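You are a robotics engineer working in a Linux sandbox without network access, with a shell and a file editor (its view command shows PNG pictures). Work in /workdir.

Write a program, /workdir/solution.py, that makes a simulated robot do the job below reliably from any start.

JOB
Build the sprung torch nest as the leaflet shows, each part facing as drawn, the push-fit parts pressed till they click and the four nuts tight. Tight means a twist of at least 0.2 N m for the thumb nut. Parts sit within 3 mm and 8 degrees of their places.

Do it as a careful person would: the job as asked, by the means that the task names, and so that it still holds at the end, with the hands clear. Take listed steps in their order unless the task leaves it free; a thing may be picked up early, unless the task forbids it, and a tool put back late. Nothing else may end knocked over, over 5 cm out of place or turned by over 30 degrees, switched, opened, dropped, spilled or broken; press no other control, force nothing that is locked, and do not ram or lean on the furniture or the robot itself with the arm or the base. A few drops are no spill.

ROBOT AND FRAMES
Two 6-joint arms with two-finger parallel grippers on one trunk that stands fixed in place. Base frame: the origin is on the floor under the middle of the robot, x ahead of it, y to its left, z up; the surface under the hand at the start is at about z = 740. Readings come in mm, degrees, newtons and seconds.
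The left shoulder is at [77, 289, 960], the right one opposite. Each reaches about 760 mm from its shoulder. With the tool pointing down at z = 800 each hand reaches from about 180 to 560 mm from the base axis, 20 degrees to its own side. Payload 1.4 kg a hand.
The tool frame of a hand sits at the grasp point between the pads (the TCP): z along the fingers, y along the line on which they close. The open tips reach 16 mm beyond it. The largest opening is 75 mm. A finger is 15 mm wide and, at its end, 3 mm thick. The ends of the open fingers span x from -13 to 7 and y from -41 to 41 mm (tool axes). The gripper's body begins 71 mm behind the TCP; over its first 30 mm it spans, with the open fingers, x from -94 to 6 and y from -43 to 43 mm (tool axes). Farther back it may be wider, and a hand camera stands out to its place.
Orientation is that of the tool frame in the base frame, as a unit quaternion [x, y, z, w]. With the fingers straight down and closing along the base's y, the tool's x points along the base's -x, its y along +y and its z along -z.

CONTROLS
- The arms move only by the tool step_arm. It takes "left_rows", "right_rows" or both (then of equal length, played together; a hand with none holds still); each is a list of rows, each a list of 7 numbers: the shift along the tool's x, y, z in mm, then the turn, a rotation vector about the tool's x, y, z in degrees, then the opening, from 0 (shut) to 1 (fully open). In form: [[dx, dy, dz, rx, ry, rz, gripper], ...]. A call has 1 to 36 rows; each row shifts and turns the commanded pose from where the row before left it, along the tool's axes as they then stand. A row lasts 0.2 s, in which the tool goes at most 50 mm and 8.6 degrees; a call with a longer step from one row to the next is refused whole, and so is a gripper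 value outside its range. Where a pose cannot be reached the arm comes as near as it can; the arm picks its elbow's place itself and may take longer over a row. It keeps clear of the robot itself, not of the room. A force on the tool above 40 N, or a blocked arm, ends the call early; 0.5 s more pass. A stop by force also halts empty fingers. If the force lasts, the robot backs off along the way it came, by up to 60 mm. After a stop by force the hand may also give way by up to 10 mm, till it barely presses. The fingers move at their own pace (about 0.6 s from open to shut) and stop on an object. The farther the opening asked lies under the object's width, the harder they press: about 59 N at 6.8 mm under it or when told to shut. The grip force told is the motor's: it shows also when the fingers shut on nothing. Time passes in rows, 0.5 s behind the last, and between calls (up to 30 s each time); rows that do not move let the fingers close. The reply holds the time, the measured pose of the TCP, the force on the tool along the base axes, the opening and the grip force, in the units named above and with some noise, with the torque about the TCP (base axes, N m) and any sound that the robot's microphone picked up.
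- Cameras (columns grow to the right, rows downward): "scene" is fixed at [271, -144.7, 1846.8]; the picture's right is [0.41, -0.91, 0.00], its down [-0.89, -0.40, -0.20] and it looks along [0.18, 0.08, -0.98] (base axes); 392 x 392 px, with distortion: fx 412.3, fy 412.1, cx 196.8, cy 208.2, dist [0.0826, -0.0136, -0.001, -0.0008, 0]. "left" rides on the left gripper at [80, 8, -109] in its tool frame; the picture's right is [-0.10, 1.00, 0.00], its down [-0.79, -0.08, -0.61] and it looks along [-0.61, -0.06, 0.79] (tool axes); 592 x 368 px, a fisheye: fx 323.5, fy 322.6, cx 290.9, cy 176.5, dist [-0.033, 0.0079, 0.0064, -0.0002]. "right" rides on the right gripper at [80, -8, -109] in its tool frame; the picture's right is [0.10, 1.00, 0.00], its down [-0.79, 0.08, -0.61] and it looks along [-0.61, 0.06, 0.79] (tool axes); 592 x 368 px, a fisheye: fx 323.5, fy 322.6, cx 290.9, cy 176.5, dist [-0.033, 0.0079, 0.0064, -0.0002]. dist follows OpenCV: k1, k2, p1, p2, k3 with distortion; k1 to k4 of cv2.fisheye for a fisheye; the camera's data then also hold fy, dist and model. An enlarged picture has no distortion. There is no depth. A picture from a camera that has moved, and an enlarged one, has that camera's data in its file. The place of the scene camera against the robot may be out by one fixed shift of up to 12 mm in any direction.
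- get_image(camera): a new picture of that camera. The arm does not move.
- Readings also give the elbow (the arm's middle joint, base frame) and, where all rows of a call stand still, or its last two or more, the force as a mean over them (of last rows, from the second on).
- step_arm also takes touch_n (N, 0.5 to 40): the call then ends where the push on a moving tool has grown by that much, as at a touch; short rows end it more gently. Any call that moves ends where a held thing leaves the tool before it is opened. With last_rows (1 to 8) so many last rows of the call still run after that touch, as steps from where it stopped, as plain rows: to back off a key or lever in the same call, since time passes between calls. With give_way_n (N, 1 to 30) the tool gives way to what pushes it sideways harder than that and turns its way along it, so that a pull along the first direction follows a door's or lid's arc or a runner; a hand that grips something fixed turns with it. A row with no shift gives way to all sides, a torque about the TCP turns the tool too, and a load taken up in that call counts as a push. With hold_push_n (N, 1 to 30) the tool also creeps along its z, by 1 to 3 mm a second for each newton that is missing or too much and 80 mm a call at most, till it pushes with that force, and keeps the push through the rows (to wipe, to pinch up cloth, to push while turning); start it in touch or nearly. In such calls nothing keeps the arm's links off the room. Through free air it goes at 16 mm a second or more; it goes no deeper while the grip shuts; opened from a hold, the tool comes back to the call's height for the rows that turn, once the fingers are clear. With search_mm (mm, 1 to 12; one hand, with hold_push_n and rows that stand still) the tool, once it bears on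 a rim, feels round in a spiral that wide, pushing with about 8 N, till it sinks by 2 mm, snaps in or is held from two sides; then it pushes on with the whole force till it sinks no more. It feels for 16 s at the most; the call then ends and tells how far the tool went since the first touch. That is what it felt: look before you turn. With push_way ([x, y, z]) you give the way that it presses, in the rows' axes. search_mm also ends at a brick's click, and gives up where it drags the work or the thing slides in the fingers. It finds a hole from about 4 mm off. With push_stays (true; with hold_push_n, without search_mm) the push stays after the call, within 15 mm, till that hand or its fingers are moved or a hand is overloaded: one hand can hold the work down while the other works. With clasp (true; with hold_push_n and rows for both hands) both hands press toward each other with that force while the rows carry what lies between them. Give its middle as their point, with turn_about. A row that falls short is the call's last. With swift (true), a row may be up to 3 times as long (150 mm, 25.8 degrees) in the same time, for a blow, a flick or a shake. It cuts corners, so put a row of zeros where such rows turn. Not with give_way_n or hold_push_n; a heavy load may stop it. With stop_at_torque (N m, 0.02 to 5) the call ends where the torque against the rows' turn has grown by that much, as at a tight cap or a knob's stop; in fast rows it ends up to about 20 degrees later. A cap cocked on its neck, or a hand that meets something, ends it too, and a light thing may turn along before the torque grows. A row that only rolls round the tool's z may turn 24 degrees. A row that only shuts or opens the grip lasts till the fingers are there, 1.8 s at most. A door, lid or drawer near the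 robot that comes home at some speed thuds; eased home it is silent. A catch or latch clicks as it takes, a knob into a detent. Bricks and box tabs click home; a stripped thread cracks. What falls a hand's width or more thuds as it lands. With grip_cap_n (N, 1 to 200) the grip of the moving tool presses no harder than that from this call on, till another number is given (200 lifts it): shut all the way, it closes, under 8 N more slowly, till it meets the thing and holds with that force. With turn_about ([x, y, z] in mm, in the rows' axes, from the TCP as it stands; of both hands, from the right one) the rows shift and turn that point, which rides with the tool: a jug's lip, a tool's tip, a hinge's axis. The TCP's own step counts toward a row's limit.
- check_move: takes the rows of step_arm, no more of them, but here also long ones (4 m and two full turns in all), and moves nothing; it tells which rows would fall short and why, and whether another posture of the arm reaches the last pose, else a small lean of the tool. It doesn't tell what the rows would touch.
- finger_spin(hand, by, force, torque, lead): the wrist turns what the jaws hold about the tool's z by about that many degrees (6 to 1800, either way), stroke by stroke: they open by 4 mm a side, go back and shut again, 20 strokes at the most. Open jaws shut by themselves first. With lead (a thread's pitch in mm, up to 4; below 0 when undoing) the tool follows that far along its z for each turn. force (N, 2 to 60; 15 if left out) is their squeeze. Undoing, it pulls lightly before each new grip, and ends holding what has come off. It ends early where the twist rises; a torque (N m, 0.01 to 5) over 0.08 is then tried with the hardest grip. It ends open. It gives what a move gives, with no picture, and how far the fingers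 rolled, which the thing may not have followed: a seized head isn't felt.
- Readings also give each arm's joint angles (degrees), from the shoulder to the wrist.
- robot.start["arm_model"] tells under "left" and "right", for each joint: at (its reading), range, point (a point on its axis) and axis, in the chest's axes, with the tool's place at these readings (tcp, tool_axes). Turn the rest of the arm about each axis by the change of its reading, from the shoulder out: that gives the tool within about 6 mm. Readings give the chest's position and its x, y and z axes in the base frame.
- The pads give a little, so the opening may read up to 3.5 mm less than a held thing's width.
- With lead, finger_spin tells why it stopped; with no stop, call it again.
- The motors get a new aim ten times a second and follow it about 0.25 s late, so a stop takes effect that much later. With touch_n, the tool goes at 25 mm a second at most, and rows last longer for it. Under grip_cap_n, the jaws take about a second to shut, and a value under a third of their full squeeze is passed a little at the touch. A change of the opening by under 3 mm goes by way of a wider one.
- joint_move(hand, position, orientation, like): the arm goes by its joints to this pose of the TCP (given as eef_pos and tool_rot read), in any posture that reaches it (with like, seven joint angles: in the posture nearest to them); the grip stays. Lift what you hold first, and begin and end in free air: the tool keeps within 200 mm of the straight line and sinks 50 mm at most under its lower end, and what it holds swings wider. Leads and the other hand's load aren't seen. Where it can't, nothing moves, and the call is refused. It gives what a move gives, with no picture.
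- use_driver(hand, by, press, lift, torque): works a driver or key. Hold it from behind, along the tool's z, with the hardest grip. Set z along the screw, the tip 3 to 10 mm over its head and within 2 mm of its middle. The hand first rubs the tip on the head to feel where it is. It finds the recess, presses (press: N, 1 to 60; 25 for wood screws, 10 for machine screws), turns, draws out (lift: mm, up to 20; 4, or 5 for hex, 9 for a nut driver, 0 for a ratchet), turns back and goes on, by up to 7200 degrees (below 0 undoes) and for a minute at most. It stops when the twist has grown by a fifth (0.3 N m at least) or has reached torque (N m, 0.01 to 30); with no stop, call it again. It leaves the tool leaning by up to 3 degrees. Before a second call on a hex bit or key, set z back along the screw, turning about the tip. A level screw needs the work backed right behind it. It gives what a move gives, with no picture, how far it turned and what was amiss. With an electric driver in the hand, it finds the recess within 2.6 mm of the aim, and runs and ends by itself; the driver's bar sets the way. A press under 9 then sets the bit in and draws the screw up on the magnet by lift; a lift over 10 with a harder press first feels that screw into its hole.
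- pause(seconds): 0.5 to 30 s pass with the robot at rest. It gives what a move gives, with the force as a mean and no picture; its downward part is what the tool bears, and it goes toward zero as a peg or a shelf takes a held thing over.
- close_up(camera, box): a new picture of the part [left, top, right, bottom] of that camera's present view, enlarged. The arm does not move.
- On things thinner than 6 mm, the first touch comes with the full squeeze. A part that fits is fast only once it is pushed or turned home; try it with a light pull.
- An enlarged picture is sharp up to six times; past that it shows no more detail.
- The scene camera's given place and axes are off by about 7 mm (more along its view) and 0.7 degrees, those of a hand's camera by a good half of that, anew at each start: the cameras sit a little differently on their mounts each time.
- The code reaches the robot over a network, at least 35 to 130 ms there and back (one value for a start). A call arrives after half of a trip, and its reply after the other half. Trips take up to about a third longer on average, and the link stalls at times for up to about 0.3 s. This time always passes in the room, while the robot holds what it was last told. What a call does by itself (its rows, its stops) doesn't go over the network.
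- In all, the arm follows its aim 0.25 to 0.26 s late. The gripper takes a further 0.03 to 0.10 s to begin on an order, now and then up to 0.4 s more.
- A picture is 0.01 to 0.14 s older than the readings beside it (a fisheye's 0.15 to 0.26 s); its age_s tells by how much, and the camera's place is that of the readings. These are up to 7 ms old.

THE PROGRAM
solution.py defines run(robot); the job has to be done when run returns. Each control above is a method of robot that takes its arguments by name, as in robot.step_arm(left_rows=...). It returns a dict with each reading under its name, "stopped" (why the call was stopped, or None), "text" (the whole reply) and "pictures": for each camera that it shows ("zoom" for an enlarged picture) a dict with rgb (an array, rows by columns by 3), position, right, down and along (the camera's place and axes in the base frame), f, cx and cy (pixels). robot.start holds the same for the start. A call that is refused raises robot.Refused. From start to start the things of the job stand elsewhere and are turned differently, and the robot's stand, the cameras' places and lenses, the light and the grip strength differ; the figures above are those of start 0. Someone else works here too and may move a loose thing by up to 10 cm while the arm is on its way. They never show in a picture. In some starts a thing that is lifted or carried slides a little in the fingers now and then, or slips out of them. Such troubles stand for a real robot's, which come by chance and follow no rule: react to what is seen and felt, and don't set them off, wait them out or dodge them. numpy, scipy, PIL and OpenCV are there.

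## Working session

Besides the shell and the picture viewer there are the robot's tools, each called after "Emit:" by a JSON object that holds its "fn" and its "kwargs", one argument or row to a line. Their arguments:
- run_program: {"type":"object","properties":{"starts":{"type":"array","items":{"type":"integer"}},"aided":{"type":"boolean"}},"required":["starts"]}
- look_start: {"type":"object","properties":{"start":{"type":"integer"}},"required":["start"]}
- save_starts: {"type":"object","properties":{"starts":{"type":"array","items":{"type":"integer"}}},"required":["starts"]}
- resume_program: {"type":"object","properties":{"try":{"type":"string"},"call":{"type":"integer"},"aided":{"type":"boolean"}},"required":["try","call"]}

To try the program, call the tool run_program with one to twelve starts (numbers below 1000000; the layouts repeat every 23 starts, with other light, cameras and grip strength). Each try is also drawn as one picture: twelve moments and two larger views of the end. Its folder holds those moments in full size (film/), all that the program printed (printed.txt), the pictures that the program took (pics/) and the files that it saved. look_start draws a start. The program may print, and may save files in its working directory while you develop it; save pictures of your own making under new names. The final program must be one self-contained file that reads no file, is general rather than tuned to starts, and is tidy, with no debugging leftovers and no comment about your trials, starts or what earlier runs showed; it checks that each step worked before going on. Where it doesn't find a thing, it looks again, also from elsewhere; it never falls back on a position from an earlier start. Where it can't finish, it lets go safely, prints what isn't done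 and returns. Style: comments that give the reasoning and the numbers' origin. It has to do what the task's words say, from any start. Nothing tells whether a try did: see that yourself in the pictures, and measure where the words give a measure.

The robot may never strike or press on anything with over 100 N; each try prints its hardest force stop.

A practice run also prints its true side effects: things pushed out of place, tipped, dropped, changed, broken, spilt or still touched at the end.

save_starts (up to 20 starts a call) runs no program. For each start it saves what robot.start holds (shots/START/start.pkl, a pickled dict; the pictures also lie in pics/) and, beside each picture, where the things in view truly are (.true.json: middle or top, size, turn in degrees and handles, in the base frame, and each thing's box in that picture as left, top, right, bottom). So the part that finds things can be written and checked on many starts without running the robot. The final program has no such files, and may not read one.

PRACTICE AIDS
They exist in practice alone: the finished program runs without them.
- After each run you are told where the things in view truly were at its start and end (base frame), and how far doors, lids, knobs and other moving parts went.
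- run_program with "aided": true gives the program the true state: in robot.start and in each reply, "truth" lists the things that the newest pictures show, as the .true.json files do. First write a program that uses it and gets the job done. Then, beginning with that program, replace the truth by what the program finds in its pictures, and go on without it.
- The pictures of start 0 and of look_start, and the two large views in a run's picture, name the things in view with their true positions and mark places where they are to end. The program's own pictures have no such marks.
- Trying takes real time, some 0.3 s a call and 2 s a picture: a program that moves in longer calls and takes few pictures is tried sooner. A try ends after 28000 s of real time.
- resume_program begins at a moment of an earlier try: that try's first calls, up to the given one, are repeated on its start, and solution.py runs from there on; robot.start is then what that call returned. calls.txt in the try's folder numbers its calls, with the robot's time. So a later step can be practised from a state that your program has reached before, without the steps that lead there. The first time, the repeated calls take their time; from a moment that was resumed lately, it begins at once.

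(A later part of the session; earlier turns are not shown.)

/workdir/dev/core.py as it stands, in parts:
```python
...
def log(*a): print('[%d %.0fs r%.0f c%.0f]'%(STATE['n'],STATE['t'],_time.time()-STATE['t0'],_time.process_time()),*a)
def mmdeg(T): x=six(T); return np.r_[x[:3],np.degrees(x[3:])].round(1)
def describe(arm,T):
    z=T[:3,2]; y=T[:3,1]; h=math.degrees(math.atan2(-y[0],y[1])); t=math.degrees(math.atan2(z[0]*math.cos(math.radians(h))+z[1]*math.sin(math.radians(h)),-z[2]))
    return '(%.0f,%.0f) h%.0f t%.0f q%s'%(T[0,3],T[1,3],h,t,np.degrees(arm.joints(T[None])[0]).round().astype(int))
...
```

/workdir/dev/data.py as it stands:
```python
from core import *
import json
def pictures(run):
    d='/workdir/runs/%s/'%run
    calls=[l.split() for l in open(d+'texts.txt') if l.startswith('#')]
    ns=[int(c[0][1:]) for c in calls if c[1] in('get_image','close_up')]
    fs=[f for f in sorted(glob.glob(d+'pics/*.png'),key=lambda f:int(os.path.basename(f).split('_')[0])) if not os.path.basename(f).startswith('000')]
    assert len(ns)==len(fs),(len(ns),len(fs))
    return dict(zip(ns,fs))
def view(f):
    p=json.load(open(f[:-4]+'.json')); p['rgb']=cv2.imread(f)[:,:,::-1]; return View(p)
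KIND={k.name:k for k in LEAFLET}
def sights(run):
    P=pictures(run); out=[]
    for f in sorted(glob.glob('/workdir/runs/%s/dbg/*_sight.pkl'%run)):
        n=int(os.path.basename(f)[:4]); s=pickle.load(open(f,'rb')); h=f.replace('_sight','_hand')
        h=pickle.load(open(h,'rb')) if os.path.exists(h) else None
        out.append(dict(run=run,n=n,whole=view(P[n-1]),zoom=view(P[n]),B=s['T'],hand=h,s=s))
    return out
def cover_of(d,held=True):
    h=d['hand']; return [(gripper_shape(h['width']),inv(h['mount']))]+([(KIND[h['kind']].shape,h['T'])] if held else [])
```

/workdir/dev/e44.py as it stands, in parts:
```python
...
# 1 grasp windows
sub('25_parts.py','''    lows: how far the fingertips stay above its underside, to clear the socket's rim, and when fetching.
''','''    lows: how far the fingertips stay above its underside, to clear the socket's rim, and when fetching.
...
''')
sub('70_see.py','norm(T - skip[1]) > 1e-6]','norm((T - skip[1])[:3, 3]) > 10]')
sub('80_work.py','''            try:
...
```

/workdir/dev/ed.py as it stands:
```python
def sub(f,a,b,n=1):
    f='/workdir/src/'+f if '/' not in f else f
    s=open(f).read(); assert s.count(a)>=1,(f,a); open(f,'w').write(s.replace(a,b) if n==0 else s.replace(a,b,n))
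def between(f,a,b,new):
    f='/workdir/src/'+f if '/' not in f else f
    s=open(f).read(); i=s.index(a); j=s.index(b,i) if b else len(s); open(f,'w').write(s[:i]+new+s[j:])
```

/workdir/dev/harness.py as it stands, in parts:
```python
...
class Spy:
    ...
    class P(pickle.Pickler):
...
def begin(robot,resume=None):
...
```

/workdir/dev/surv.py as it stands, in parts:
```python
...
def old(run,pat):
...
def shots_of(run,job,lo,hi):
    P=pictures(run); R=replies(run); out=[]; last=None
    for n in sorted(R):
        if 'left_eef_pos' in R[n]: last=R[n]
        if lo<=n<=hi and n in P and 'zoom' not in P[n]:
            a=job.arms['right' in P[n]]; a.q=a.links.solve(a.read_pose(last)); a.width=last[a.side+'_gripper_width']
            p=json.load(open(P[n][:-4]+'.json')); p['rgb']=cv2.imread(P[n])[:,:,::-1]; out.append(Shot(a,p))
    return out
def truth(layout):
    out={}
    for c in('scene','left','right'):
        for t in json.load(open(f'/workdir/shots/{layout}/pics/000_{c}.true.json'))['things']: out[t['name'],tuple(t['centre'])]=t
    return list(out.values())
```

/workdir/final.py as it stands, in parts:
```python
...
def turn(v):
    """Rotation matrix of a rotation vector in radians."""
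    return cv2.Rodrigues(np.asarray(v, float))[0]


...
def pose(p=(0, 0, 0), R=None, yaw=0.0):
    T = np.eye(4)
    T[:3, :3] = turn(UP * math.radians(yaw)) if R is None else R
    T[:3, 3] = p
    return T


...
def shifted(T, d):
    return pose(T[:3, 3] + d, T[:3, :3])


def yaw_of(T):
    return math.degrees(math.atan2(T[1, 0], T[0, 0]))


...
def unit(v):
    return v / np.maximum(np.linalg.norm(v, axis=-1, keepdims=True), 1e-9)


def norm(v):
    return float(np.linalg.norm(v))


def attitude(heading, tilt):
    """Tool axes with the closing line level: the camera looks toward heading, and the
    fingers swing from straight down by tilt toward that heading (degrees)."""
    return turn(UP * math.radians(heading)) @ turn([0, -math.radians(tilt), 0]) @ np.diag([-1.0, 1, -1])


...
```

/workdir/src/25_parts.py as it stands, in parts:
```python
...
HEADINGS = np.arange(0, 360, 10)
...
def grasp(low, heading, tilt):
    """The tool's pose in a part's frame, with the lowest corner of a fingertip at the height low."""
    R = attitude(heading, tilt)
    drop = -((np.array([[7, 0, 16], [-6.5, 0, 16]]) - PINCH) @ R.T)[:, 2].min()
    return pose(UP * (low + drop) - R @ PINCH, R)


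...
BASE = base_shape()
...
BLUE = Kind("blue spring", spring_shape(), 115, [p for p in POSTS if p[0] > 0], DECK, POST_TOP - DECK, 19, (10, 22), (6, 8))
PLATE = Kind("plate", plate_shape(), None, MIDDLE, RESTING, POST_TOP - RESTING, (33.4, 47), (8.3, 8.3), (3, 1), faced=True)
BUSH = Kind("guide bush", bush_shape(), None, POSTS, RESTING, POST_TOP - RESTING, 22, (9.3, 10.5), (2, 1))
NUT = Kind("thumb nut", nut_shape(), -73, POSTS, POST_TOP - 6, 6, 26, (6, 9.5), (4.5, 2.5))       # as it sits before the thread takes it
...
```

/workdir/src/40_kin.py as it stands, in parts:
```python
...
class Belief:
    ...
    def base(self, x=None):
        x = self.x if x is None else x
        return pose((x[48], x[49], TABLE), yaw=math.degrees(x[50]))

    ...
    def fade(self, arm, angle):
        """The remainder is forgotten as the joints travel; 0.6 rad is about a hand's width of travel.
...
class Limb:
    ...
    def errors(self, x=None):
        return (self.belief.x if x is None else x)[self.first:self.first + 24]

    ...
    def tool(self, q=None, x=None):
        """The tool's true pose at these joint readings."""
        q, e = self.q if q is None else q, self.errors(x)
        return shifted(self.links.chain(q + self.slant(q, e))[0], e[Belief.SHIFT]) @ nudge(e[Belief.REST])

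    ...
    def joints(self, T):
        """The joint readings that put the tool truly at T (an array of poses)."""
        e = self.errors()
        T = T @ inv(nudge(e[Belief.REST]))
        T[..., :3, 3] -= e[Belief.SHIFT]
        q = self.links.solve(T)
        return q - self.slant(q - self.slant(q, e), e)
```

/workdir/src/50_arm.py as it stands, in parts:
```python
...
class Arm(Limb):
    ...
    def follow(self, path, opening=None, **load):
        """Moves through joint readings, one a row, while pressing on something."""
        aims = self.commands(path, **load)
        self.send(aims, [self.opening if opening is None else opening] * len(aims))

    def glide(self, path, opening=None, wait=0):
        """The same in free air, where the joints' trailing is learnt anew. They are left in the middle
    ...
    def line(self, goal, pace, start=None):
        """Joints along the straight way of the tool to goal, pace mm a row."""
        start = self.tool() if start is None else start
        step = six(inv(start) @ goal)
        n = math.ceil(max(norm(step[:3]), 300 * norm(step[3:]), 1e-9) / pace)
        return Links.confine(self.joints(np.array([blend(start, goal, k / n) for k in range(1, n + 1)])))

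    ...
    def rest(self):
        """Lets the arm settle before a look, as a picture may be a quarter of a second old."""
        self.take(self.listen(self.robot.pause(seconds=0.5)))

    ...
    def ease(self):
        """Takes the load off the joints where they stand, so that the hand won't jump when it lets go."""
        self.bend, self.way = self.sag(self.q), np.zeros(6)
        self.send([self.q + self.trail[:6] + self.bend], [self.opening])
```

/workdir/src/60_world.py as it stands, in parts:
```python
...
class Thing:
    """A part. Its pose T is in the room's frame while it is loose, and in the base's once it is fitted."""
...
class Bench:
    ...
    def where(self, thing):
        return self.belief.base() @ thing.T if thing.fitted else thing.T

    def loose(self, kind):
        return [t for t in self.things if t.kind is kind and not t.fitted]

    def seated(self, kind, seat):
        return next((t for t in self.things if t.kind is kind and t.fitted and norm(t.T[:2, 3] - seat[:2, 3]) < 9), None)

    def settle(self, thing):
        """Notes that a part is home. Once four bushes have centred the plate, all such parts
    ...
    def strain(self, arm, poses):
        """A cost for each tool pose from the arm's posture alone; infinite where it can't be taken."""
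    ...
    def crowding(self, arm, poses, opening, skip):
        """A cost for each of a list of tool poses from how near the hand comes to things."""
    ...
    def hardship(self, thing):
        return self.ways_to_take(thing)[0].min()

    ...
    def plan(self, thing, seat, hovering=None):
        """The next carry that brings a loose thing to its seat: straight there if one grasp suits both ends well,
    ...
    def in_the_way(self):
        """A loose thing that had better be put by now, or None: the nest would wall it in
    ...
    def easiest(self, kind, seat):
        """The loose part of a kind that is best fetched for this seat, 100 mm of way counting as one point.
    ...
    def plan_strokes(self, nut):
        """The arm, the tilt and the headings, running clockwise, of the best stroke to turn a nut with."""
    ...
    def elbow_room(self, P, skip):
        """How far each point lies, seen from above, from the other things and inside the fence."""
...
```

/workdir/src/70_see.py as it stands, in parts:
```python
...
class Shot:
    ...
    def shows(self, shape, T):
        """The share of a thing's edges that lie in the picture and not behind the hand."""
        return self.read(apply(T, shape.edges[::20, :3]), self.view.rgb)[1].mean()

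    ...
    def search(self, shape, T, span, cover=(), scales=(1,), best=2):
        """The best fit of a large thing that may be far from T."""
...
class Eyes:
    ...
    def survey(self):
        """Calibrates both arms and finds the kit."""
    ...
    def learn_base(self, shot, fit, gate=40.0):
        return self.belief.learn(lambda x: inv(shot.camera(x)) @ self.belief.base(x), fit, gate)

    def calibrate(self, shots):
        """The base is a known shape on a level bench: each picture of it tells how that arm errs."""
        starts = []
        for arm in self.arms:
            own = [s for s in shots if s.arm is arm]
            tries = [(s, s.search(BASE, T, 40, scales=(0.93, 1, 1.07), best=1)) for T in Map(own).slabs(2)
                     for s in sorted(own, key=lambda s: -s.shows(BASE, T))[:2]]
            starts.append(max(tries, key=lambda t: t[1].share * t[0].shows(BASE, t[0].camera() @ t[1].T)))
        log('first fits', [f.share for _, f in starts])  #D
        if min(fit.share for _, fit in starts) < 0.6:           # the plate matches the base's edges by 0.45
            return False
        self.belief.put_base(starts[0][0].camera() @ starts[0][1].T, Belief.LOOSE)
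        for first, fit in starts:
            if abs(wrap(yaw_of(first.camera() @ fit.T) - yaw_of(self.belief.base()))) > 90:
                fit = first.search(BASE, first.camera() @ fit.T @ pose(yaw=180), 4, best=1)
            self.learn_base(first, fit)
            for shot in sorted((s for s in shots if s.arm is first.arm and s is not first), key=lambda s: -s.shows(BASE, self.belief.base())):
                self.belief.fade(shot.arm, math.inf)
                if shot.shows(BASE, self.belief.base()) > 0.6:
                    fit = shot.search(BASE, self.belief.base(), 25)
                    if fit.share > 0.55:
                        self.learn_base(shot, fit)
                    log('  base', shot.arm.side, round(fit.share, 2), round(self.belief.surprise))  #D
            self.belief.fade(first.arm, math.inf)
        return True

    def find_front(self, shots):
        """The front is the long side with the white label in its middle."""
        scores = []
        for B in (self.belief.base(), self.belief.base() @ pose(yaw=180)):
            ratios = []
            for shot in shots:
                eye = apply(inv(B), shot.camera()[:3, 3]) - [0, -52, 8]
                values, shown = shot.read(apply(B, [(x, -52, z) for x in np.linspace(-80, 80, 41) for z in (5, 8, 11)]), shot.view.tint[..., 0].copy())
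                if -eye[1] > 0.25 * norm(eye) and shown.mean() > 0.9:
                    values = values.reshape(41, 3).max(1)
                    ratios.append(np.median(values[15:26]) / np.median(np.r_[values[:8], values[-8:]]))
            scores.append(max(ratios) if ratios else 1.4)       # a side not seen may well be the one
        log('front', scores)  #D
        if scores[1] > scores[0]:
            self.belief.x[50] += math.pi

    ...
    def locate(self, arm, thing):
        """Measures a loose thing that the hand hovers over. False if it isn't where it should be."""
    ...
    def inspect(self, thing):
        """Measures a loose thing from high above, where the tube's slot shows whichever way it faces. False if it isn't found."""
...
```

```bash
cd /workdir/dev; cat > e.py <<'EOF'
from ed import *
between('70_see.py','''            self.learn_base(first, fit)
            for shot in sorted(''','''    def find_front''','''            own, before = [s for s in shots if s.arm is first.arm], (self.belief.x.copy(), self.belief.P.copy())
            # A middling match may have stuck to the wrong edges. If better ones contradict it, the best of them leads instead.
            first, rival = max(self.learn_from(first, fit, own), key=lambda pair: pair[1].share, default=(first, fit))
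            if rival.share > fit.share:
                self.belief.x, self.belief.P = before
                self.learn_from(first, rival, own)
        return True

    def learn_from(self, first, fit, shots):
        """Takes in one fit of the base, then those of the other pictures. Gives the ones that don't agree."""
        rejected = []
        self.learn_base(first, fit)
        for shot in sorted((s for s in shots if s is not first), key=lambda s: -s.shows(BASE, self.belief.base())):
            self.belief.fade(shot.arm, math.inf)
            if shot.shows(BASE, self.belief.base()) > 0.6:
                fit = shot.search(BASE, self.belief.base(), 25)
                if fit.share > 0.55 and not self.learn_base(shot, fit):
                    rejected.append((shot, fit))
                log('  base', shot.arm.side, round(fit.share, 2), round(self.belief.surprise))  #D
        self.belief.fade(first.arm, math.inf)
        return rejected

''')
sub('25_parts.py','(33.4, 47), (8.3, 8.3), (3, 1), faced=True)\n','(33.4, 52), (8.3, 8.3), (3, 1), faced=True)\nPLATE.grasps[:, HEADINGS % 180 == 0, 2, 3] -= 4            # lengthwise, the pads hold its waist and not its socket\n')
EOF
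python3 e.py
cat > cal5.py <<'EOF'
from surv import *
import core
def fresh(run):
    job=old(run,'*survey'); e=job.eyes; b=job.belief
    b.x[:]=0; b.P=np.diag(np.r_[b.SPREAD,b.SPREAD,b.LOOSE]**2); job.bench.things[:]=[]
    shots=shots_of(run,job,1,22)
    for a in job.arms: a.width=75
    it=iter([shots]); e.tour=lambda v: next(it,[])
    return job,shots
if __name__=='__main__':
  run=sys.argv[1]; job,shots=fresh(run); print(len(shots))
  job.eyes.survey()
  print(job.belief.base()[:2,3],yaw_of(job.belief.base()))
  for a in job.arms: print(np.degrees(a.errors()[:9]),a.errors()[9:15])
  for t in truth(int(run.split('start')[1])%23): print(t['name'],t['centre'],t['yaw'])
EOF
python3 cal5.py 044_start21 | cut -c1-330
```

```text
10
[0 0s r7 c9] first fits [0.62776250060833, 0.768166145862681]
[0 0s r7 c9]   base left 0.59 51
[0 0s r8 c9]   base left 0.79 63
[0 0s r8 c10]   base left 0.55 30
[0 0s r8 c10]   base left 0.8 3
[0 0s r9 c10]   base left 0.76 1
[0 0s r9 c11]   base left 0.76 4
[0 0s r10 c11]   base right 0.63 2
[0 0s r10 c12]   base right 0.67 4
[0 0s r10 c12] front [1.4, np.float32(2.304101)]
[0 0s r15 c17] tube [(0.73, 0.78, array([ 444., -316.])), (0.25, 0.63, array([ 816., -424.])), (0.43, 0.56, array([744., -40.])), (0.39, 0.55, array([744.,  36.])), (0.26, 0.51, array([ 644., -416.])), (0.27, 0.41, array([ 544., -388.])), (0.23, 0.41, array([ 704., -428.])), (0.22, 0.4, array([ 600., -432.])), (0.4, 0.39, array(
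[0 0s r16 c18] ring [(0.85, 0.84, array([ 676., -252.]))]
[0 0s r16 c18] sensor [(0.6, 0.75, array([484., 104.]))]
[0 0s r17 c18] limit switch [(0.38, 0.47, array([516., 152.]))]
[0 0s r17 c19] stop buffer [(0.73, 0.55, array([336.,  60.])), (0.66, 0.55, array([360., 216.]))]
[0 0s r17 c19] red spring [(0.94, 0.91, array([480.,  24.])), (0.95, 0.87, array([380.,  80.]))]
[0 0s r17 c19] blue spring [(0.75, 0.63, array([500., 256.])), (0.82, 0.61, array([432.,   0.])), (0.51, 0.53, array([484., 396.]))]
[0 0s r18 c19] thumb nut [(0.63, 0.58, array([ 636., -320.])), (0.64, 0.56, array([ 596., -244.])), (0.66, 0.55, array([ 448., -216.])), (0.68, 0.55, array([ 376., -252.])), (0.3, 0.18, array([464.,  96.]))]
[0 0s r21 c22] guide bush [(0.89, 0.88, array([ 472., -168.])), (0.72, 0.83, array([ 576., -332.])), (0.77, 0.81, array([ 552., -380.])), (0.7, 0.67, array([ 644., -404.])), (0.5, 0.62, array([740., 148.])), (0.43, 0.6, array([740.,  84.])), (0.37, 0.51, array([ 748., -252.])), (0.43, 0.47, array([ 828., -420.])), (0.52, 0.41, a
[0 0s r21 c22] stock [('plate', array([664.01, 193.94])), ('tube', array([ 444., -316.])), ('ring', array([ 676., -252.])), ('sensor', array([484., 104.])), ('limit switch', array([516., 152.])), ('stop buffer', array([336.,  60.])), ('stop buffer', array([360., 216.])), ('red spring', array([480.,  24.])), ('red spring', array(
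[614.66 -62.6 ] -52.724257255603014
[-0.07 -0.51 -0.46 -3.39 -0.43 -1.21  0.27 -0.26  0.02] [-14.19   1.48  -2.95  -5.35   2.9   -0.22]
[-0.17 -0.17  0.02  1.94 -1.67 -2.39  0.3  -0.    0.08] [12.86 -1.14 -1.51 -0.23 -3.59 -2.92]
nest base [611.0, -65.0, 779.0] -53.0
die spring [377.0, 78.0, 755.0] -162.0
die spring [493.0, 251.0, 755.0] -5.0
die spring [477.0, 21.0, 755.0] 158.0
die spring [430.0, -3.0, 755.0] 121.0
nest plate [662.0, 192.0, 751.0] -84.0
guide bush [550.0, -386.0, 748.0] -99.0
guide bush [467.0, -172.0, 748.0] 33.0
guide bush [641.0, -409.0, 748.0] -34.0
guide bush [572.0, -335.0, 748.0] 72.0
limit switch [520.0, 148.0, 755.0] 154.0
stop buffer [332.0, 61.0, 753.0] -107.0
stop buffer [361.0, 214.0, 753.0] -79.0
thumb nut [444.0, -221.0, 747.0] 85.0
thumb nut [372.0, -254.0, 747.0] 52.0
thumb nut [635.0, -327.0, 747.0] 154.0
```

```bash
cd /workdir/dev; cat > dry2.py <<'EOF'
from cal5 import *
import time
core.log=lambda *a:None
def dry(job,say=print):
    b=job.bench
    def carry(th,seat):
        th.looked_at=True; t0=time.time(); hard=b.hardship(th)
        try: leg=b.plan(th,seat)
        except Trouble as e:
            say('   FAIL',e,th.T[:2,3],'hard',hard)
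            if seat is not None: th.T,th.fitted=seat.copy(),True; b.settle(th)
            return
        end=(b.belief.base() if leg.last else np.eye(4))@leg.end
        st=b.strain(leg.arm,(end@leg.grasp)[None])[0]
        if not leg.last or st>1.5 or hard>6: say('   ',th.kind.name,'BY' if seat is None else 'last' if leg.last else 'stage',leg.arm.side,'skew',leg.skew,'hard %.1f'%hard,describe(leg.arm,th.T@leg.grasp),'->',describe(leg.arm,end@leg.grasp),'strain %.1f'%st)
        if leg.last: th.T,th.fitted=seat.copy(),True; b.settle(th)
        else: th.T=leg.end; th.staged+=seat is not None
    for _ in range(6):
        th=b.in_the_way()
        if th is None: break
        carry(th,None)
    for kind in LEAFLET:
        for seat in kind.seats:
            for _ in range(4):
                if b.seated(kind,seat): break
                if not b.loose(kind):
                    say('   no',kind.name); t=Thing(kind,seat.copy(),True); b.things.append(t); b.settle(t); break
                carry(b.easiest(kind,seat),seat)
            if kind is NUT and b.seated(kind,seat):
                try:
                    a,t,h=b.plan_strokes(b.seated(kind,seat)); T=np.array([b.where(b.seated(kind,seat))@grasp(3.5,x,t) for x in h]); q=np.degrees(a.joints(T))
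                    say('    strokes',a.side,t,h[0]-h[-1],'elbow',q[:,2].min().round(),q[:,2].max().round())
                except Trouble as e: say('   FAIL',e)
if __name__=='__main__':
  for run in sys.argv[1:]:
    if run.endswith('21'): job,_=fresh(run); job.eyes.survey()
    else: job=old(run,'*survey')
    print('==',run,job.belief.base()[:2,3],yaw_of(job.belief.base())); dry(job)
EOF
(python3 dry2.py 044_start17 044_start21 > /tmp/d1.txt 2>&1 &) ; python3 dry2.py 044_start19 044_start16 > /tmp/d2.txt 2>&1; sleep 20; cat /tmp/d1.txt /tmp/d2.txt
```

```text
== 044_start17 [651.03 -75.97] -94.22609698711673
    stop buffer stage left skew 0 hard 0.0 (324,232) h-10 t10 q[-17  19 123  25  -3  -3] -> (325,75) h-40 t10 q[-43  32 102  34  -2   1] strain 0.0
    plate stage left skew 0 hard 0.1 (641,216) h-4 t25 q[-10  68  34  50  -4  -1] -> (298,72) h60 t25 q[ -52   33  101   54  -25 -110] strain 1.3
    guide bush stage right skew 0 hard 2.3 (372,-316) h-90 t45 q[ 13  38 100  59  45 105] -> (419,-5) h40 t45 q[ 39  39 103  -4   0  -4] strain 0.0
    strokes left 50 90.0 elbow 32.0 62.0
    strokes right 35 80.0 elbow 33.0 51.0
    strokes right 53 70.0 elbow 34.0 56.0
   FAIL no hand can bring the thumb nut to its place [ 764. -308.] hard inf
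    strokes left 53 40.0 elbow 24.0 35.0
== 044_start21 [614.66 -62.6 ] -52.724257255603014
    limit switch stage left skew 0 hard 0.0 (514,152) h-0 t18 q[-18  53  62  52  -5 -16] -> (348,-24) h-40 t18 q[-47  44  81  42  -2  -6] strain 0.0
    stop buffer stage left skew 0 hard 0.0 (360,216) h-10 t10 q[-15  30 107  38   0  -4] -> (300,75) h-40 t10 q[-42  32 102  40   0   0] strain 0.0
    blue spring stage left skew 0 hard 0.9 (500,250) h90 t35 q[ -14   59   54   81  -33 -105] -> (395,103) h-30 t35 q[-29  29 115   6   1   2] strain 0.0
    plate stage left skew 0 hard 0.5 (657,193) h6 t40 q[-12  68  41  37 -11 -13] -> (344,-47) h-30 t40 q[-53  37 102   7 -14 -17] strain 0.1
    strokes right 40 130.0 elbow 37.0 76.0
    strokes right 45 100.0 elbow 37.0 69.0
    strokes right 53 80.0 elbow 28.0 55.0
    strokes left 53 110.0 elbow 27.0 72.0
    tube stage right skew 0 hard 0.2 (444,-316) h-10 t10 q[-2 31 90 47  3 10] -> (500,-275) h-60 t10 q[ 2 42 71 60 10 64] strain 0.2
== 044_start19 [605.57 -23.59] 172.15917347520605
    limit switch stage left skew 0 hard 3.0 (500,305) h90 t40 q[  -9   53   66   69  -40 -101] -> (345,29) h-40 t40 q[-45  27 121  -8  -4  -3] strain 0.0
    stop buffer stage left skew 0 hard 0.0 (360,204) h-20 t10 q[-19  28 109  33   0   2] -> (375,100) h-30 t10 q[-33  37  93  40  -1  -2] strain 0.0
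    stop buffer stage left skew 0 hard 3.1 (731,198) h10 t53 q[-12  77  30  22 -18 -13] -> (493,-119) h-40 t53 q[-46  57  72  -2  -5  -2] strain 0.0
    red spring stage right skew 0 hard 0.0 (420,-244) h20 t10 q[ 10  36  94  42  -1 -12] -> (500,-175) h20 t10 q[16 54 61 57  0 -5] strain 0.0
    red spring stage left skew 0 hard 1.1 (356,272) h-10 t10 q[ -6  25 114  32   0   5] -> (375,100) h-30 t10 q[-33  37  93  41  -1  -2] strain 0.0
    plate stage left skew 0 hard 0.2 (647,172) h-0 t35 q[-14  66  43  37  -8 -11] -> (371,179) h-50 t35 q[-16  21 128   1  18  30] strain 0.4
    guide bush last left skew 0 hard 0.0 (424,57) h-30 t53 q[-36  35 122 -29  -5  -3] -> (687,3) h-28 t53 q[-25  76  21  30   2   2] strain 1.6
    guide bush stage right skew 0 hard 3.1 (692,-368) h-30 t50 q[-1 68 45 22 22 18] -> (566,-302) h10 t50 q[-2 43 99 -9 -8 -9] strain 0.0
    thumb nut last left skew 0 hard 0.2 (417,-30) h-40 t53 q[-44  41 109 -23  -4  -2] -> (687,3) h-28 t53 q[-25  75  18  34   2   2] strain 2.2
   FAIL no hand has room to turn the thumb nut
    strokes left 35 130.0 elbow 33.0 70.0
    strokes right 30 130.0 elbow 38.0 67.0
   FAIL no hand can bring the thumb nut to its place [ 784. -344.] hard inf
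    strokes right 53 50.0 elbow 23.0 44.0
    sensor stage left skew 0 hard 0.2 (500,98) h-90 t18 q[-24  55  58  60  16  66] -> (473,124) h40 t18 q[-25  47  72  52 -17 -63] strain 0.2
    tube stage right skew 0 hard 0.0 (332,-232) h-60 t10 q[ 12  16 114  49  10  70] -> (450,-200) h90 t10 q[ 17  38  79  62  -9 -75] strain 0.3
== 044_start16 [ 593.82 -107.62] 9.592543857513032
    plate stage left skew 0 hard 0.2 (592,92) h10 t30 q[-24  63  45  44 -17 -29] -> (302,79) h-120 t30 q[-35  28 110  37  29  86] strain 0.5
    strokes right 18 140.0 elbow 50.0 61.0
    strokes right 45 50.0 elbow 21.0 35.0
    strokes right 50 30.0 elbow 21.0 41.0
    strokes right 25 140.0 elbow 45.0 69.0
    tube stage right skew 0 hard 3.0 (692,-380) h-30 t50 q[-3 65 42 28 18 22] -> (566,-323) h-10 t50 q[-1 37 97 -2  5  9] strain 0.0
```

```bash
cd /workdir/dev; ls ../runs/044_start19/ck* ../runs/044_start14/ck* ../runs/044_start17/ck*; python3 - <<'EOF'
from surv import *
for run in ('044_start19','044_start14','044_start17'):
    job=old(run,'*survey'); print(run, job.belief.base()[:2,3], [a.links.foot for a in job.arms], job.arms[0].links.lengths, job.arms[0].links.tcp)
    print([(t.kind.name,t.T[:2,3].round().tolist(),round(min(norm((t.T[:3,3]-a.links.foot)[:2]) for a in job.arms))) for t in job.bench.things])
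    print([(t['name'],t['centre'][:2],t['yaw']) for t in truth(int(run[-2:]))])
print(truth(14)[0])
EOF
```

```text
../runs/044_start14/ck_0022_survey.pkl
../runs/044_start17/ck_0022_survey.pkl
../runs/044_start17/ck_0055_limit_switch.pkl
../runs/044_start17/ck_0146_stop_buffer.pkl
../runs/044_start17/ck_0213_stop_buffer.pkl
../runs/044_start17/ck_0237_red_spring.pkl
../runs/044_start17/ck_0260_red_spring.pkl
../runs/044_start17/ck_0311_blue_spring.pkl
../runs/044_start17/ck_0381_blue_spring.pkl
../runs/044_start19/ck_0048_survey.pkl
../runs/044_start19/ck_0088_limit_switch.pkl
../runs/044_start19/ck_0120_stop_buffer.pkl
044_start19 [605.57 -23.59] [array([ 60.2, 299.9, 960. ]), array([  60.2, -300.1,  960. ])] [ 20.02 263.96 252.29  74.05] [ 43.97  -0.08 166.31]
[('plate', [653.0, 172.0], 607), ('tube', [332.0, -232.0], 280), ('ring', [656.0, -172.0], 609), ('sensor', [500.0, 96.0], 485), ('limit switch', [500.0, 312.0], 440), ('stop buffer', [360.0, 204.0], 315), ('stop buffer', [740.0, 200.0], 687), ('red spring', [356.0, 272.0], 297), ('red spring', [420.0, -244.0], 364), ('blue spring', [552.0, 204.0], 501), ('blue spring', [484.0, 164.0], 445), ('thumb nut', [424.0, -36.0], 450), ('thumb nut', [420.0, -112.0], 406), ('thumb nut', [440.0, -288.0], 380), ('thumb nut', [784.0, -344.0], 725), ('guide bush', [700.0, -372.0], 644), ('guide bush', [480.0, -244.0], 424), ('guide bush', [432.0, 52.0], 447), ('guide bush', [332.0, -364.0], 279)]
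[('nest base', [601.0, -25.0], 172.0), ('die spring', [352.0, 267.0], -172.0), ('die spring', [547.0, 201.0], 109.0), ('die spring', [416.0, -247.0], 72.0), ('die spring', [481.0, 162.0], -27.0), ('nest plate', [650.0, 170.0], -90.0), ('guide bush', [697.0, -376.0], 16.0), ('guide bush', [329.0, -365.0], -36.0), ('guide bush', [429.0, 48.0], 38.0), ('guide bush', [475.0, -246.0], 102.0), ('limit switch', [498.0, 312.0], 167.0), ('stop buffer', [737.0, 200.0], -75.0), ('stop buffer', [358.0, 206.0], -176.0), ('thumb nut', [787.0, -351.0], -174.0), ('thumb nut', [416.0, -118.0], 74.0), ('thumb nut', [422.0, -38.0], -179.0)]
044_start14 [564.02 -57.78] [array([ 60., 300., 960.]), array([  60., -300.,  960.])] [ 20.03 263.95 252.24  73.98] [ 44.01   0.   166.34]
[('plate', [677.0, 172.0], 630), ('tube', [664.0, -72.0], 646), ('ring', [336.0, -236.0], 283), ('sensor', [652.0, -380.0], 597), ('limit switch', [712.0, 0.0], 718), ('stop buffer', [560.0, 204.0], 509), ('stop buffer', [404.0, 208.0], 356), ('red spring', [468.0, 264.0], 410), ('red spring', [472.0, 136.0], 443), ('blue spring', [448.0, 0.0], 490), ('blue spring', [508.0, 204.0], 458), ('thumb nut', [624.0, -296.0], 564), ('thumb nut', [452.0, -212.0], 402), ('thumb nut', [496.0, -272.0], 437), ('thumb nut', [572.0, -288.0], 512), ('guide bush', [432.0, -132.0], 408), ('guide bush', [704.0, -240.0], 647), ('guide bush', [488.0, -332.0], 429), ('guide bush', [688.0, -152.0], 645)]
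[('nest base', [550.0, -55.0], -90.0), ('die spring', [460.0, 139.0], 97.0), ('die spring', [434.0, 4.0], 48.0), ('die spring', [454.0, 265.0], -81.0), ('die spring', [488.0, 203.0], 136.0), ('nest plate', [664.0, 177.0], -96.0), ('guide bush', [675.0, -149.0], 58.0), ('guide bush', [689.0, -238.0], -42.0), ('guide bush', [475.0, -331.0], -103.0), ('guide bush', [418.0, -130.0], -29.0), ('limit switch', [703.0, -1.0], -59.0), ('stop buffer', [391.0, 213.0], 155.0), ('stop buffer', [547.0, 208.0], -128.0), ('thumb nut', [611.0, -294.0], -112.0), ('thumb nut', [487.0, -274.0], 70.0), ('thumb nut', [562.0, -286.0], 163.0)]
044_start17 [651.03 -75.97] [array([ 60.1, 299.8, 960.1]), array([  60.1, -300.2,  960.1])] [ 19.97 264.02 252.27  73.99] [ 44.06   0.05 166.37]
[('plate', [645.0, 216.0], 591), ('tube', [432.0, -112.0], 417), ('ring', [644.0, -336.0], 585), ('sensor', [452.0, 116.0], 433), ('limit switch', [552.0, 8.0], 572), ('stop buffer', [380.0, 84.0], 386), ('stop buffer', [324.0, 232.0], 272), ('red spring', [480.0, 312.0], 420), ('red spring', [312.0, 172.0], 282), ('blue spring', [464.0, 204.0], 415), ('blue spring', [508.0, -80.0], 499), ('thumb nut', [348.0, -60.0], 375), ('thumb nut', [504.0, -284.0], 444), ('thumb nut', [460.0, -224.0], 407), ('thumb nut', [764.0, -308.0], 704), ('guide bush', [372.0, -324.0], 313), ('guide bush', [536.0, -148.0], 500), ('guide bush', [396.0, -244.0], 341), ('guide bush', [428.0, 44.0], 448)]
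[('nest base', [650.0, -75.0], -94.0), ('die spring', [313.0, 171.0], 94.0), ('die spring', [462.0, 204.0], 140.0), ('die spring', [477.0, 310.0], 144.0), ('die spring', [508.0, -79.0], 137.0), ('nest plate', [642.0, 217.0], -93.0), ('guide bush', [534.0, -147.0], 96.0), ('guide bush', [375.0, -326.0], 70.0), ('guide bush', [397.0, -241.0], -83.0), ('guide bush', [425.0, 44.0], 124.0), ('limit switch', [559.0, 10.0], 178.0), ('stop buffer', [325.0, 231.0], -51.0), ('stop buffer', [379.0, 83.0], -110.0), ('thumb nut', [508.0, -284.0], -64.0), ('thumb nut', [771.0, -311.0], 60.0), ('thumb nut', [463.0, -221.0], -35.0)]
{'name': 'nest base', 'centre': [550.0, -55.0, 779.0], 'size': [220.0, 104.0, 78.0], 'yaw': -90.0, 'tilt': 0, 'foot_top_z': [740.0, 818.0], 'box': [268, 172, 415, 253]}
```

View /workdir/shots/19/pics/000_scene.png

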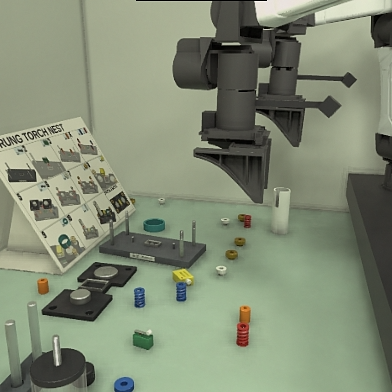

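```bash
cd /workdir; rm -f abort; cat > solution.py <<'EOF'
import sys; sys.path.insert(0,'/workdir/dev')
from harness import *
def plan_drag(b,thing,e,z,dist):
    found=[]
    for arm in b.arms:
        out=yaw_of(pose(R=np.c_[unit((thing.T[:3,3]-arm.links.foot)*[1,1,0]),[0,1,0],UP]))
        for heading in out+np.arange(-20,21,10):
            way=pose(yaw=heading)[:3,0]
            if b.elbow_room(thing.T[:3,3]-np.outer(np.arange(0,dist+1,10),way),thing).min()<thing.kind.radius+10: continue
            for tilt,side in itertools.product((55,60,63,66,68),(1,-1)):
                R=attitude(heading,tilt)@turn(UP*side*math.pi/2)
                T=pose(thing.T[:3,3]+e*way+UP*z-R@[0,-3.6*side,10],R)
                P=np.array([T,shifted(T,-dist*way),shifted(T,UP*15)])
                c=b.strain(arm,P).max()
                if np.isfinite(c): c+=b.crowding(arm,P[:2],0,thing).max()
                found.append((c,arm,inv(pose(thing.T[:3,3]))@T,way,tilt,side))
    return min(found,key=lambda f:f[0])
def drag(job,thing,e,z,dist=40,force=3):
    b=job.bench; name=thing.kind.name.split()[-1]
    near=lambda:[t for t in truth(job,name) if norm(np.array(t[1][:2])-thing.T[:2,3])<70]
    log('inspect',job.eyes.inspect(thing),thing.T[:3,3],near())
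    c,arm,G,way,tilt,side=plan_drag(b,thing,e,z,dist); log('plan',c,arm.side,way,tilt,side)
    if not np.isfinite(c): return
    goal=lambda up:shifted(G,thing.T[:3,3]+UP*up)
    job.go(arm,goal(22),0); arm.rest()
    log(job.eyes.locate(arm,thing),np.degrees(arm.q).round())
    arm.glide(arm.line(goal(7),3)); arm.rest(); log(job.eyes.locate(arm,thing),mmdeg(inv(goal(7))@arm.tool()),np.degrees(arm.q).round())
    arm.follow(arm.line(goal(-1),1.5),force=-force*UP); log('down',mmdeg(inv(goal(0))@arm.tool()),arm.reply[arm.side+'_wrist_force'],near())
    job.eyes.shot(arm)
    arm.follow(arm.line(shifted(goal(-1),-dist*way),2.5),force=-force*UP); log('dragged',(arm.tool()-goal(0))[:3,3],arm.reply[arm.side+'_wrist_force'],near())
    job.eyes.shot(arm)
    arm.ease(); arm.glide(arm.line(shifted(arm.tool(),UP*20),5)); thing.T=shifted(thing.T,-dist*way); thing.looked_at=False
    log('after',job.eyes.locate(arm,thing),near())
def run(robot):
    job=begin(robot,('044_start19',48)); b=job.bench
    far=lambda kind:max(b.loose(kind),key=lambda t:t.T[0,3])
    for kind,e,z in ((NUT,12.5,15),(BUFFER,8,25),(BUSH,10.5,16),(BLUE,9.5,30),(SWITCH,13,22),(SENSOR,-6,16.8),(RING,-24.5,18)):
        try: drag(job,far(kind),e,z)
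        except Exception: traceback.print_exc(file=sys.stdout)
EOF
```

```text
(no output)
```

Emit:
{"fn": "resume_program", "kwargs": {
  "try": "044_start19",
  "call": 48,
  "aided": true
}}

```text
start 19: the program ran to its end; ended at 251 s after 89 calls; force stops 0; side effects: none; picture: runs/046_start19/film.png
truly, at the start (base frame, mm): nest base middle [601.0, -25.0, 779.0], turned 172.0 degrees; die spring middle [352.0, 267.0, 755.0], turned -172.0 degrees; die spring middle [547.0, 201.0, 755.0], turned 109.0 degrees; die spring middle [416.0, -247.0, 755.0], turned 72.0 degrees; die spring middle [481.0, 162.0, 755.0], turned -27.0 degrees; nest plate middle [650.0, 170.0, 751.0], turned -90.0 degrees; guide bush middle [697.0, -376.0, 748.0], turned 16.0 degrees; guide bush middle [329.0, -365.0, 748.0], turned -36.0 degrees; guide bush middle [429.0, 48.0, 748.0], turned 38.0 degrees; guide bush middle [475.0, -246.0, 748.0], turned 102.0 degrees; limit switch middle [498.0, 312.0, 755.0], turned 167.0 degrees; stop buffer middle [737.0, 200.0, 753.0], turned -75.0 degrees; stop buffer middle [358.0, 206.0, 753.0], turned -176.0 degrees; thumb nut middle [787.0, -351.0, 747.0], turned -174.0 degrees; thumb nut middle [416.0, -118.0, 747.0], turned 74.0 degrees; thumb nut middle [422.0, -38.0, 747.0], turned -179.0 degrees
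truly, at the end (base frame, mm): nest base middle [601.0, -25.0, 779.0], turned 172.0 degrees; die spring middle [352.0, 267.0, 755.0], turned -172.0 degrees; die spring middle [513.0, 203.0, 755.0], turned 108.0 degrees; die spring middle [416.0, -247.0, 755.0], turned 72.0 degrees; die spring middle [496.0, 212.0, 755.0], turned -27.0 degrees; nest plate middle [650.0, 170.0, 751.0], turned -90.0 degrees; guide bush middle [661.0, -359.0, 748.0], turned 16.0 degrees; guide bush middle [429.0, 48.0, 748.0], turned 38.0 degrees; guide bush middle [475.0, -246.0, 748.0], turned 102.0 degrees; limit switch middle [498.0, 312.0, 755.0], turned 167.0 degrees; stop buffer middle [737.0, 200.0, 753.0], turned -75.0 degrees; stop buffer middle [358.0, 206.0, 753.0], turned -176.0 degrees; thumb nut middle [787.0, -351.0, 747.0], turned -174.0 degrees; thumb nut middle [416.0, -118.0, 747.0], turned 74.0 degrees; thumb nut middle [422.0, -38.0, 747.0], turned -179.0 degrees; thumb nut middle [435.0, -291.0, 747.0], turned 163.0 degrees
```

```bash
cd /workdir; ls runs | tail -3; cut -c1-260 runs/046_start19/out.txt
```

```text
044_start21
044_start22
046_start19
[50 102s r86 c2] locate thumb nut [0.96 0.96 0.95] [ 9.7  -6.3   1.25] z 1.2 yaw 0 lean 0.2
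[51 102s r87 c2] inspect True [ 793.7  -350.3   741.25] [('thumb nut', [787.0, -351.0, 747.0], -174.0, 0)]
Traceback (most recent call last):
  File "solution.py", line 38, in run
    try: drag(job,far(kind),e,z)
         ~~~~^^^^^^^^^^^^^^^^^^^
  File "solution.py", line 22, in drag
    c,arm,G,way,tilt,side=plan_drag(b,thing,e,z,dist); log('plan',c,arm.side,way,tilt,side)
                          ~~~~~~~~~^^^^^^^^^^^^^^^^^^
  File "solution.py", line 17, in plan_drag
    return min(found,key=lambda f:f[0])
ValueError: min() iterable argument is empty
[54 111s r93 c3] locate stop buffer [0.97 0.97 0.97] [ 2.5   2.64 -0.14] z -0.1 yaw 0 lean 0.5
[55 111s r94 c3] inspect True [742.5  202.64 739.86] [('stop buffer', [737.0, 200.0, 753.0], -75.0, 0)]
[55 111s r94 c3] plan inf right [0.69 0.72 0.  ] 55 1
[58 120s r101 c4] locate guide bush [0.92 0.92 0.92] [ 3.68 -3.09  0.86] z 0.9 yaw 0 lean 0.2
[59 120s r102 c5] inspect True [ 703.68 -375.09  740.86] [('guide bush', [697.0, -376.0, 748.0], 16.0, 0)]
[59 120s r102 c5] plan 5.467749796719727 right [ 0.89 -0.45  0.  ] 66 -1
[62 131s r110 c6] locate guide bush [0.89] [ 1.    0.9  -0.64] z 0.2 yaw 0 lean 0.2
[62 131s r110 c6] True [  4.  71.  58.  -9.  28. -78.]
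[65 134s r113 c7] locate guide bush [0.8] [-0.28  0.11  0.01] z 0.2 yaw 0 lean 0.1
[65 134s r113 c7] True [ 0.8 -0.6 -1.   0.1 -0.  -0. ] [  4.  74.  56. -11.  28. -78.]
[67 137s r115 c7] down [-0.   3.5  0.2 -0.2  0.2  0.1] [-10.4, -0.1, 6.7] [('guide bush', [697.0, -375.0, 749.0], 17.0, 14)]
[70 141s r120 c7] dragged [-35.41  16.84  -2.64] [5.7, -0.2, -0.6] [('guide bush', [664.0, -360.0, 749.0], 17.0, 13)]
[74 144s r125 c7] locate guide bush [0.87 0.88 0.87] [ 0.46  0.48 -0.76] z -0.5 yaw 0 lean 0.2
[75 144s r125 c7] after True [('guide bush', [661.0, -359.0, 748.0], 16.0, 0)]
[78 153s r132 c8] locate blue spring [0.89 0.89 0.88] [-1.48 -1.48  0.01] z 0.0 yaw 0 lean 0.6
[79 153s r133 c8] inspect True [550.52 202.52 740.01] [('die spring', [547.0, 201.0, 755.0], 109.0, 0), ('die spring', [498.0, 211.0, 755.0], -27.0, 0)]
[79 153s r134 c9] plan 0.3393344491071702 left [ 1.   -0.02  0.  ] 55 1
[82 162s r140 c10] locate blue spring [0.9] [0.92 0.01 1.66] z 1.7 yaw 0 lean 0.2
[82 162s r140 c10] True [-22.  42. 108. -22. -18.  79.]
[85 166s r143 c10] locate blue spring [0.91] [-0.23  0.09  0.04] z 1.7 yaw 0 lean 0.3
[85 166s r143 c10] True [-1.2  1.8  1.  -0.1 -0.3 -0.2] [-22.  44. 107. -25. -17.  79.]
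[87 168s r145 c10] down [-1.5 -2.3  0.   0.  -0.2 -0.1] [-0.6, 0.2, 5.7] [('die spring', [548.0, 201.0, 756.0], 109.0, 4), ('die spring', [498.0, 211.0, 755.0], -27.0, 0)]
[90 172s r150 c10] dragged [-39.92   0.51  -0.19] [3.8, -0.7, 1.4] [('die spring', [513.0, 203.0, 755.0], 108.0, 0), ('die spring', [496.0, 212.0, 755.0], -27.0, 0)]
[94 175s r155 c11] locate blue spring [0.78 0.78 0.83] [-10.94   8.99  -0.35] z 1.4 yaw 0 lean 0.3
[95 175s r156 c11] after True [('die spring', [513.0, 203.0, 755.0], 108.0, 0), ('die spring', [496.0, 212.0, 755.0], -27.0, 0)]
[97 183s r164 c14]   facing 0.89 0.56 0.33
[97 183s r164 c14] locate limit switch [0.87 0.64 0.31 0.89 0.4  0.36 0.55 0.42] [ 4.41  3.38 -0.86] z -0.9 yaw 167 lean 1.0
[98 183s r165 c14] inspect True [504.41 315.38 739.14] [('limit switch', [498.0, 312.0, 755.0], 167.0, 0)]
Traceback (most recent call last):
  File "solution.py", line 38, in run
    try: drag(job,far(kind),e,z)
         ~~~~^^^^^^^^^^^^^^^^^^^
  File "solution.py", line 22, in drag
    c,arm,G,way,tilt,side=plan_drag(b,thing,e,z,dist); log('plan',c,arm.side,way,tilt,side)
                          ~~~~~~~~~^^^^^^^^^^^^^^^^^^
  File "solution.py", line 17, in plan_drag
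    return min(found,key=lambda f:f[0])
ValueError: min() iterable argument is empty
[100 189s r171 c17]   facing 0.88 0.71 0.62
[100 189s r171 c17] locate sensor [0.88 0.73 0.88 0.36 0.19 0.22 0.2  0.18] [ 0.18  2.4  -1.05] z -1.0 yaw -139 lean 1.2
[101 189s r173 c17] inspect True [500.18  98.4  738.95] [('sensor unit', [493.0, 101.0, 749.0], -139.0, 0)]
[101 189s r173 c17] plan 0.5767914818743219 left [ 0.97 -0.25  0.  ] 55 1
[104 201s r181 c19]   facing 0.83 0.91 0.97
[104 201s r181 c19] locate sensor [0.83] [ 1.15 -0.23  3.53] z 2.5 yaw -138 lean 0.3
[104 201s r181 c19] True [-37.  41. 116. -30. -18.  78.]
[107 205s r185 c19]   facing 0.8 0.85 1.36
[107 205s r185 c19] locate sensor [0.8] [-0.15 -0.75 -0.25] z 2.2 yaw -138 lean 0.2
[107 205s r185 c19] True [ 1.7 -1.1  0.2  0.1  0.  -0. ] [-36.  44. 115. -32. -18.  78.]
[109 207s r187 c19] down [-2.2  2.1  0.8 -0.7  0.1 -0.1] [-0.6, 1.6, 6.3] [('sensor unit', [493.0, 101.0, 749.0], -139.0, 0)]
[112 211s r191 c19] dragged [-48.3   13.96 -14.  ] [1.1, 1.2, -4.7] [('sensor unit', [493.0, 101.0, 749.0], -139.0, 0)]
[116 214s r197 c21]   facing 0.44 0.39 -0.03
[116 214s r197 c21] locate sensor [0.2  0.33 0.44 0.42 0.18 0.13 0.25 0.34] [15.09  0.91  9.83] z 12.1 yaw 132 lean 0.4
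[117 214s r198 c21] after False [('sensor unit', [493.0, 101.0, 749.0], -139.0, 0)]
[120 226s r206 c22] locate ring [0.95 0.95 0.95] [0.2  3.52 0.68] z 0.7 yaw 0 lean 0.1
[121 226s r208 c22] inspect True [ 656.2  -168.48  740.68] []
[121 226s r209 c23] plan 0.32745661729036507 right [0.98 0.22 0.  ] 55 1
[124 236s r216 c24] locate ring [0.93] [ 1.52 -1.   -0.28] z 0.4 yaw 0 lean 0.2
[124 236s r216 c24] True [  7.  53.  89. -14.  -3.  86.]
[127 240s r220 c25] locate ring [0.92] [ 0.04 -0.54 -0.11] z 0.3 yaw 0 lean 0.2
[127 240s r220 c25] True [ 1.2  2.  -0.1 -0.2 -0.2 -0. ] [  7.  55.  88. -15.  -3.  86.]
[129 243s r223 c25] down [-0.4 -1.1  1.3  0.1  0.2  0.3] [-1.1, 0.7, 4.5] []
[132 247s r227 c25] dragged [-49.75 -10.6  -16.5 ] [3.0, 1.0, -2.7] []
[136 250s r232 c26] locate ring [0.11 0.11 0.1 ] [ 9.22 -9.8  16.97] z 17.3 yaw 0 lean 3.2
[137 250s r234 c26] after False []
```

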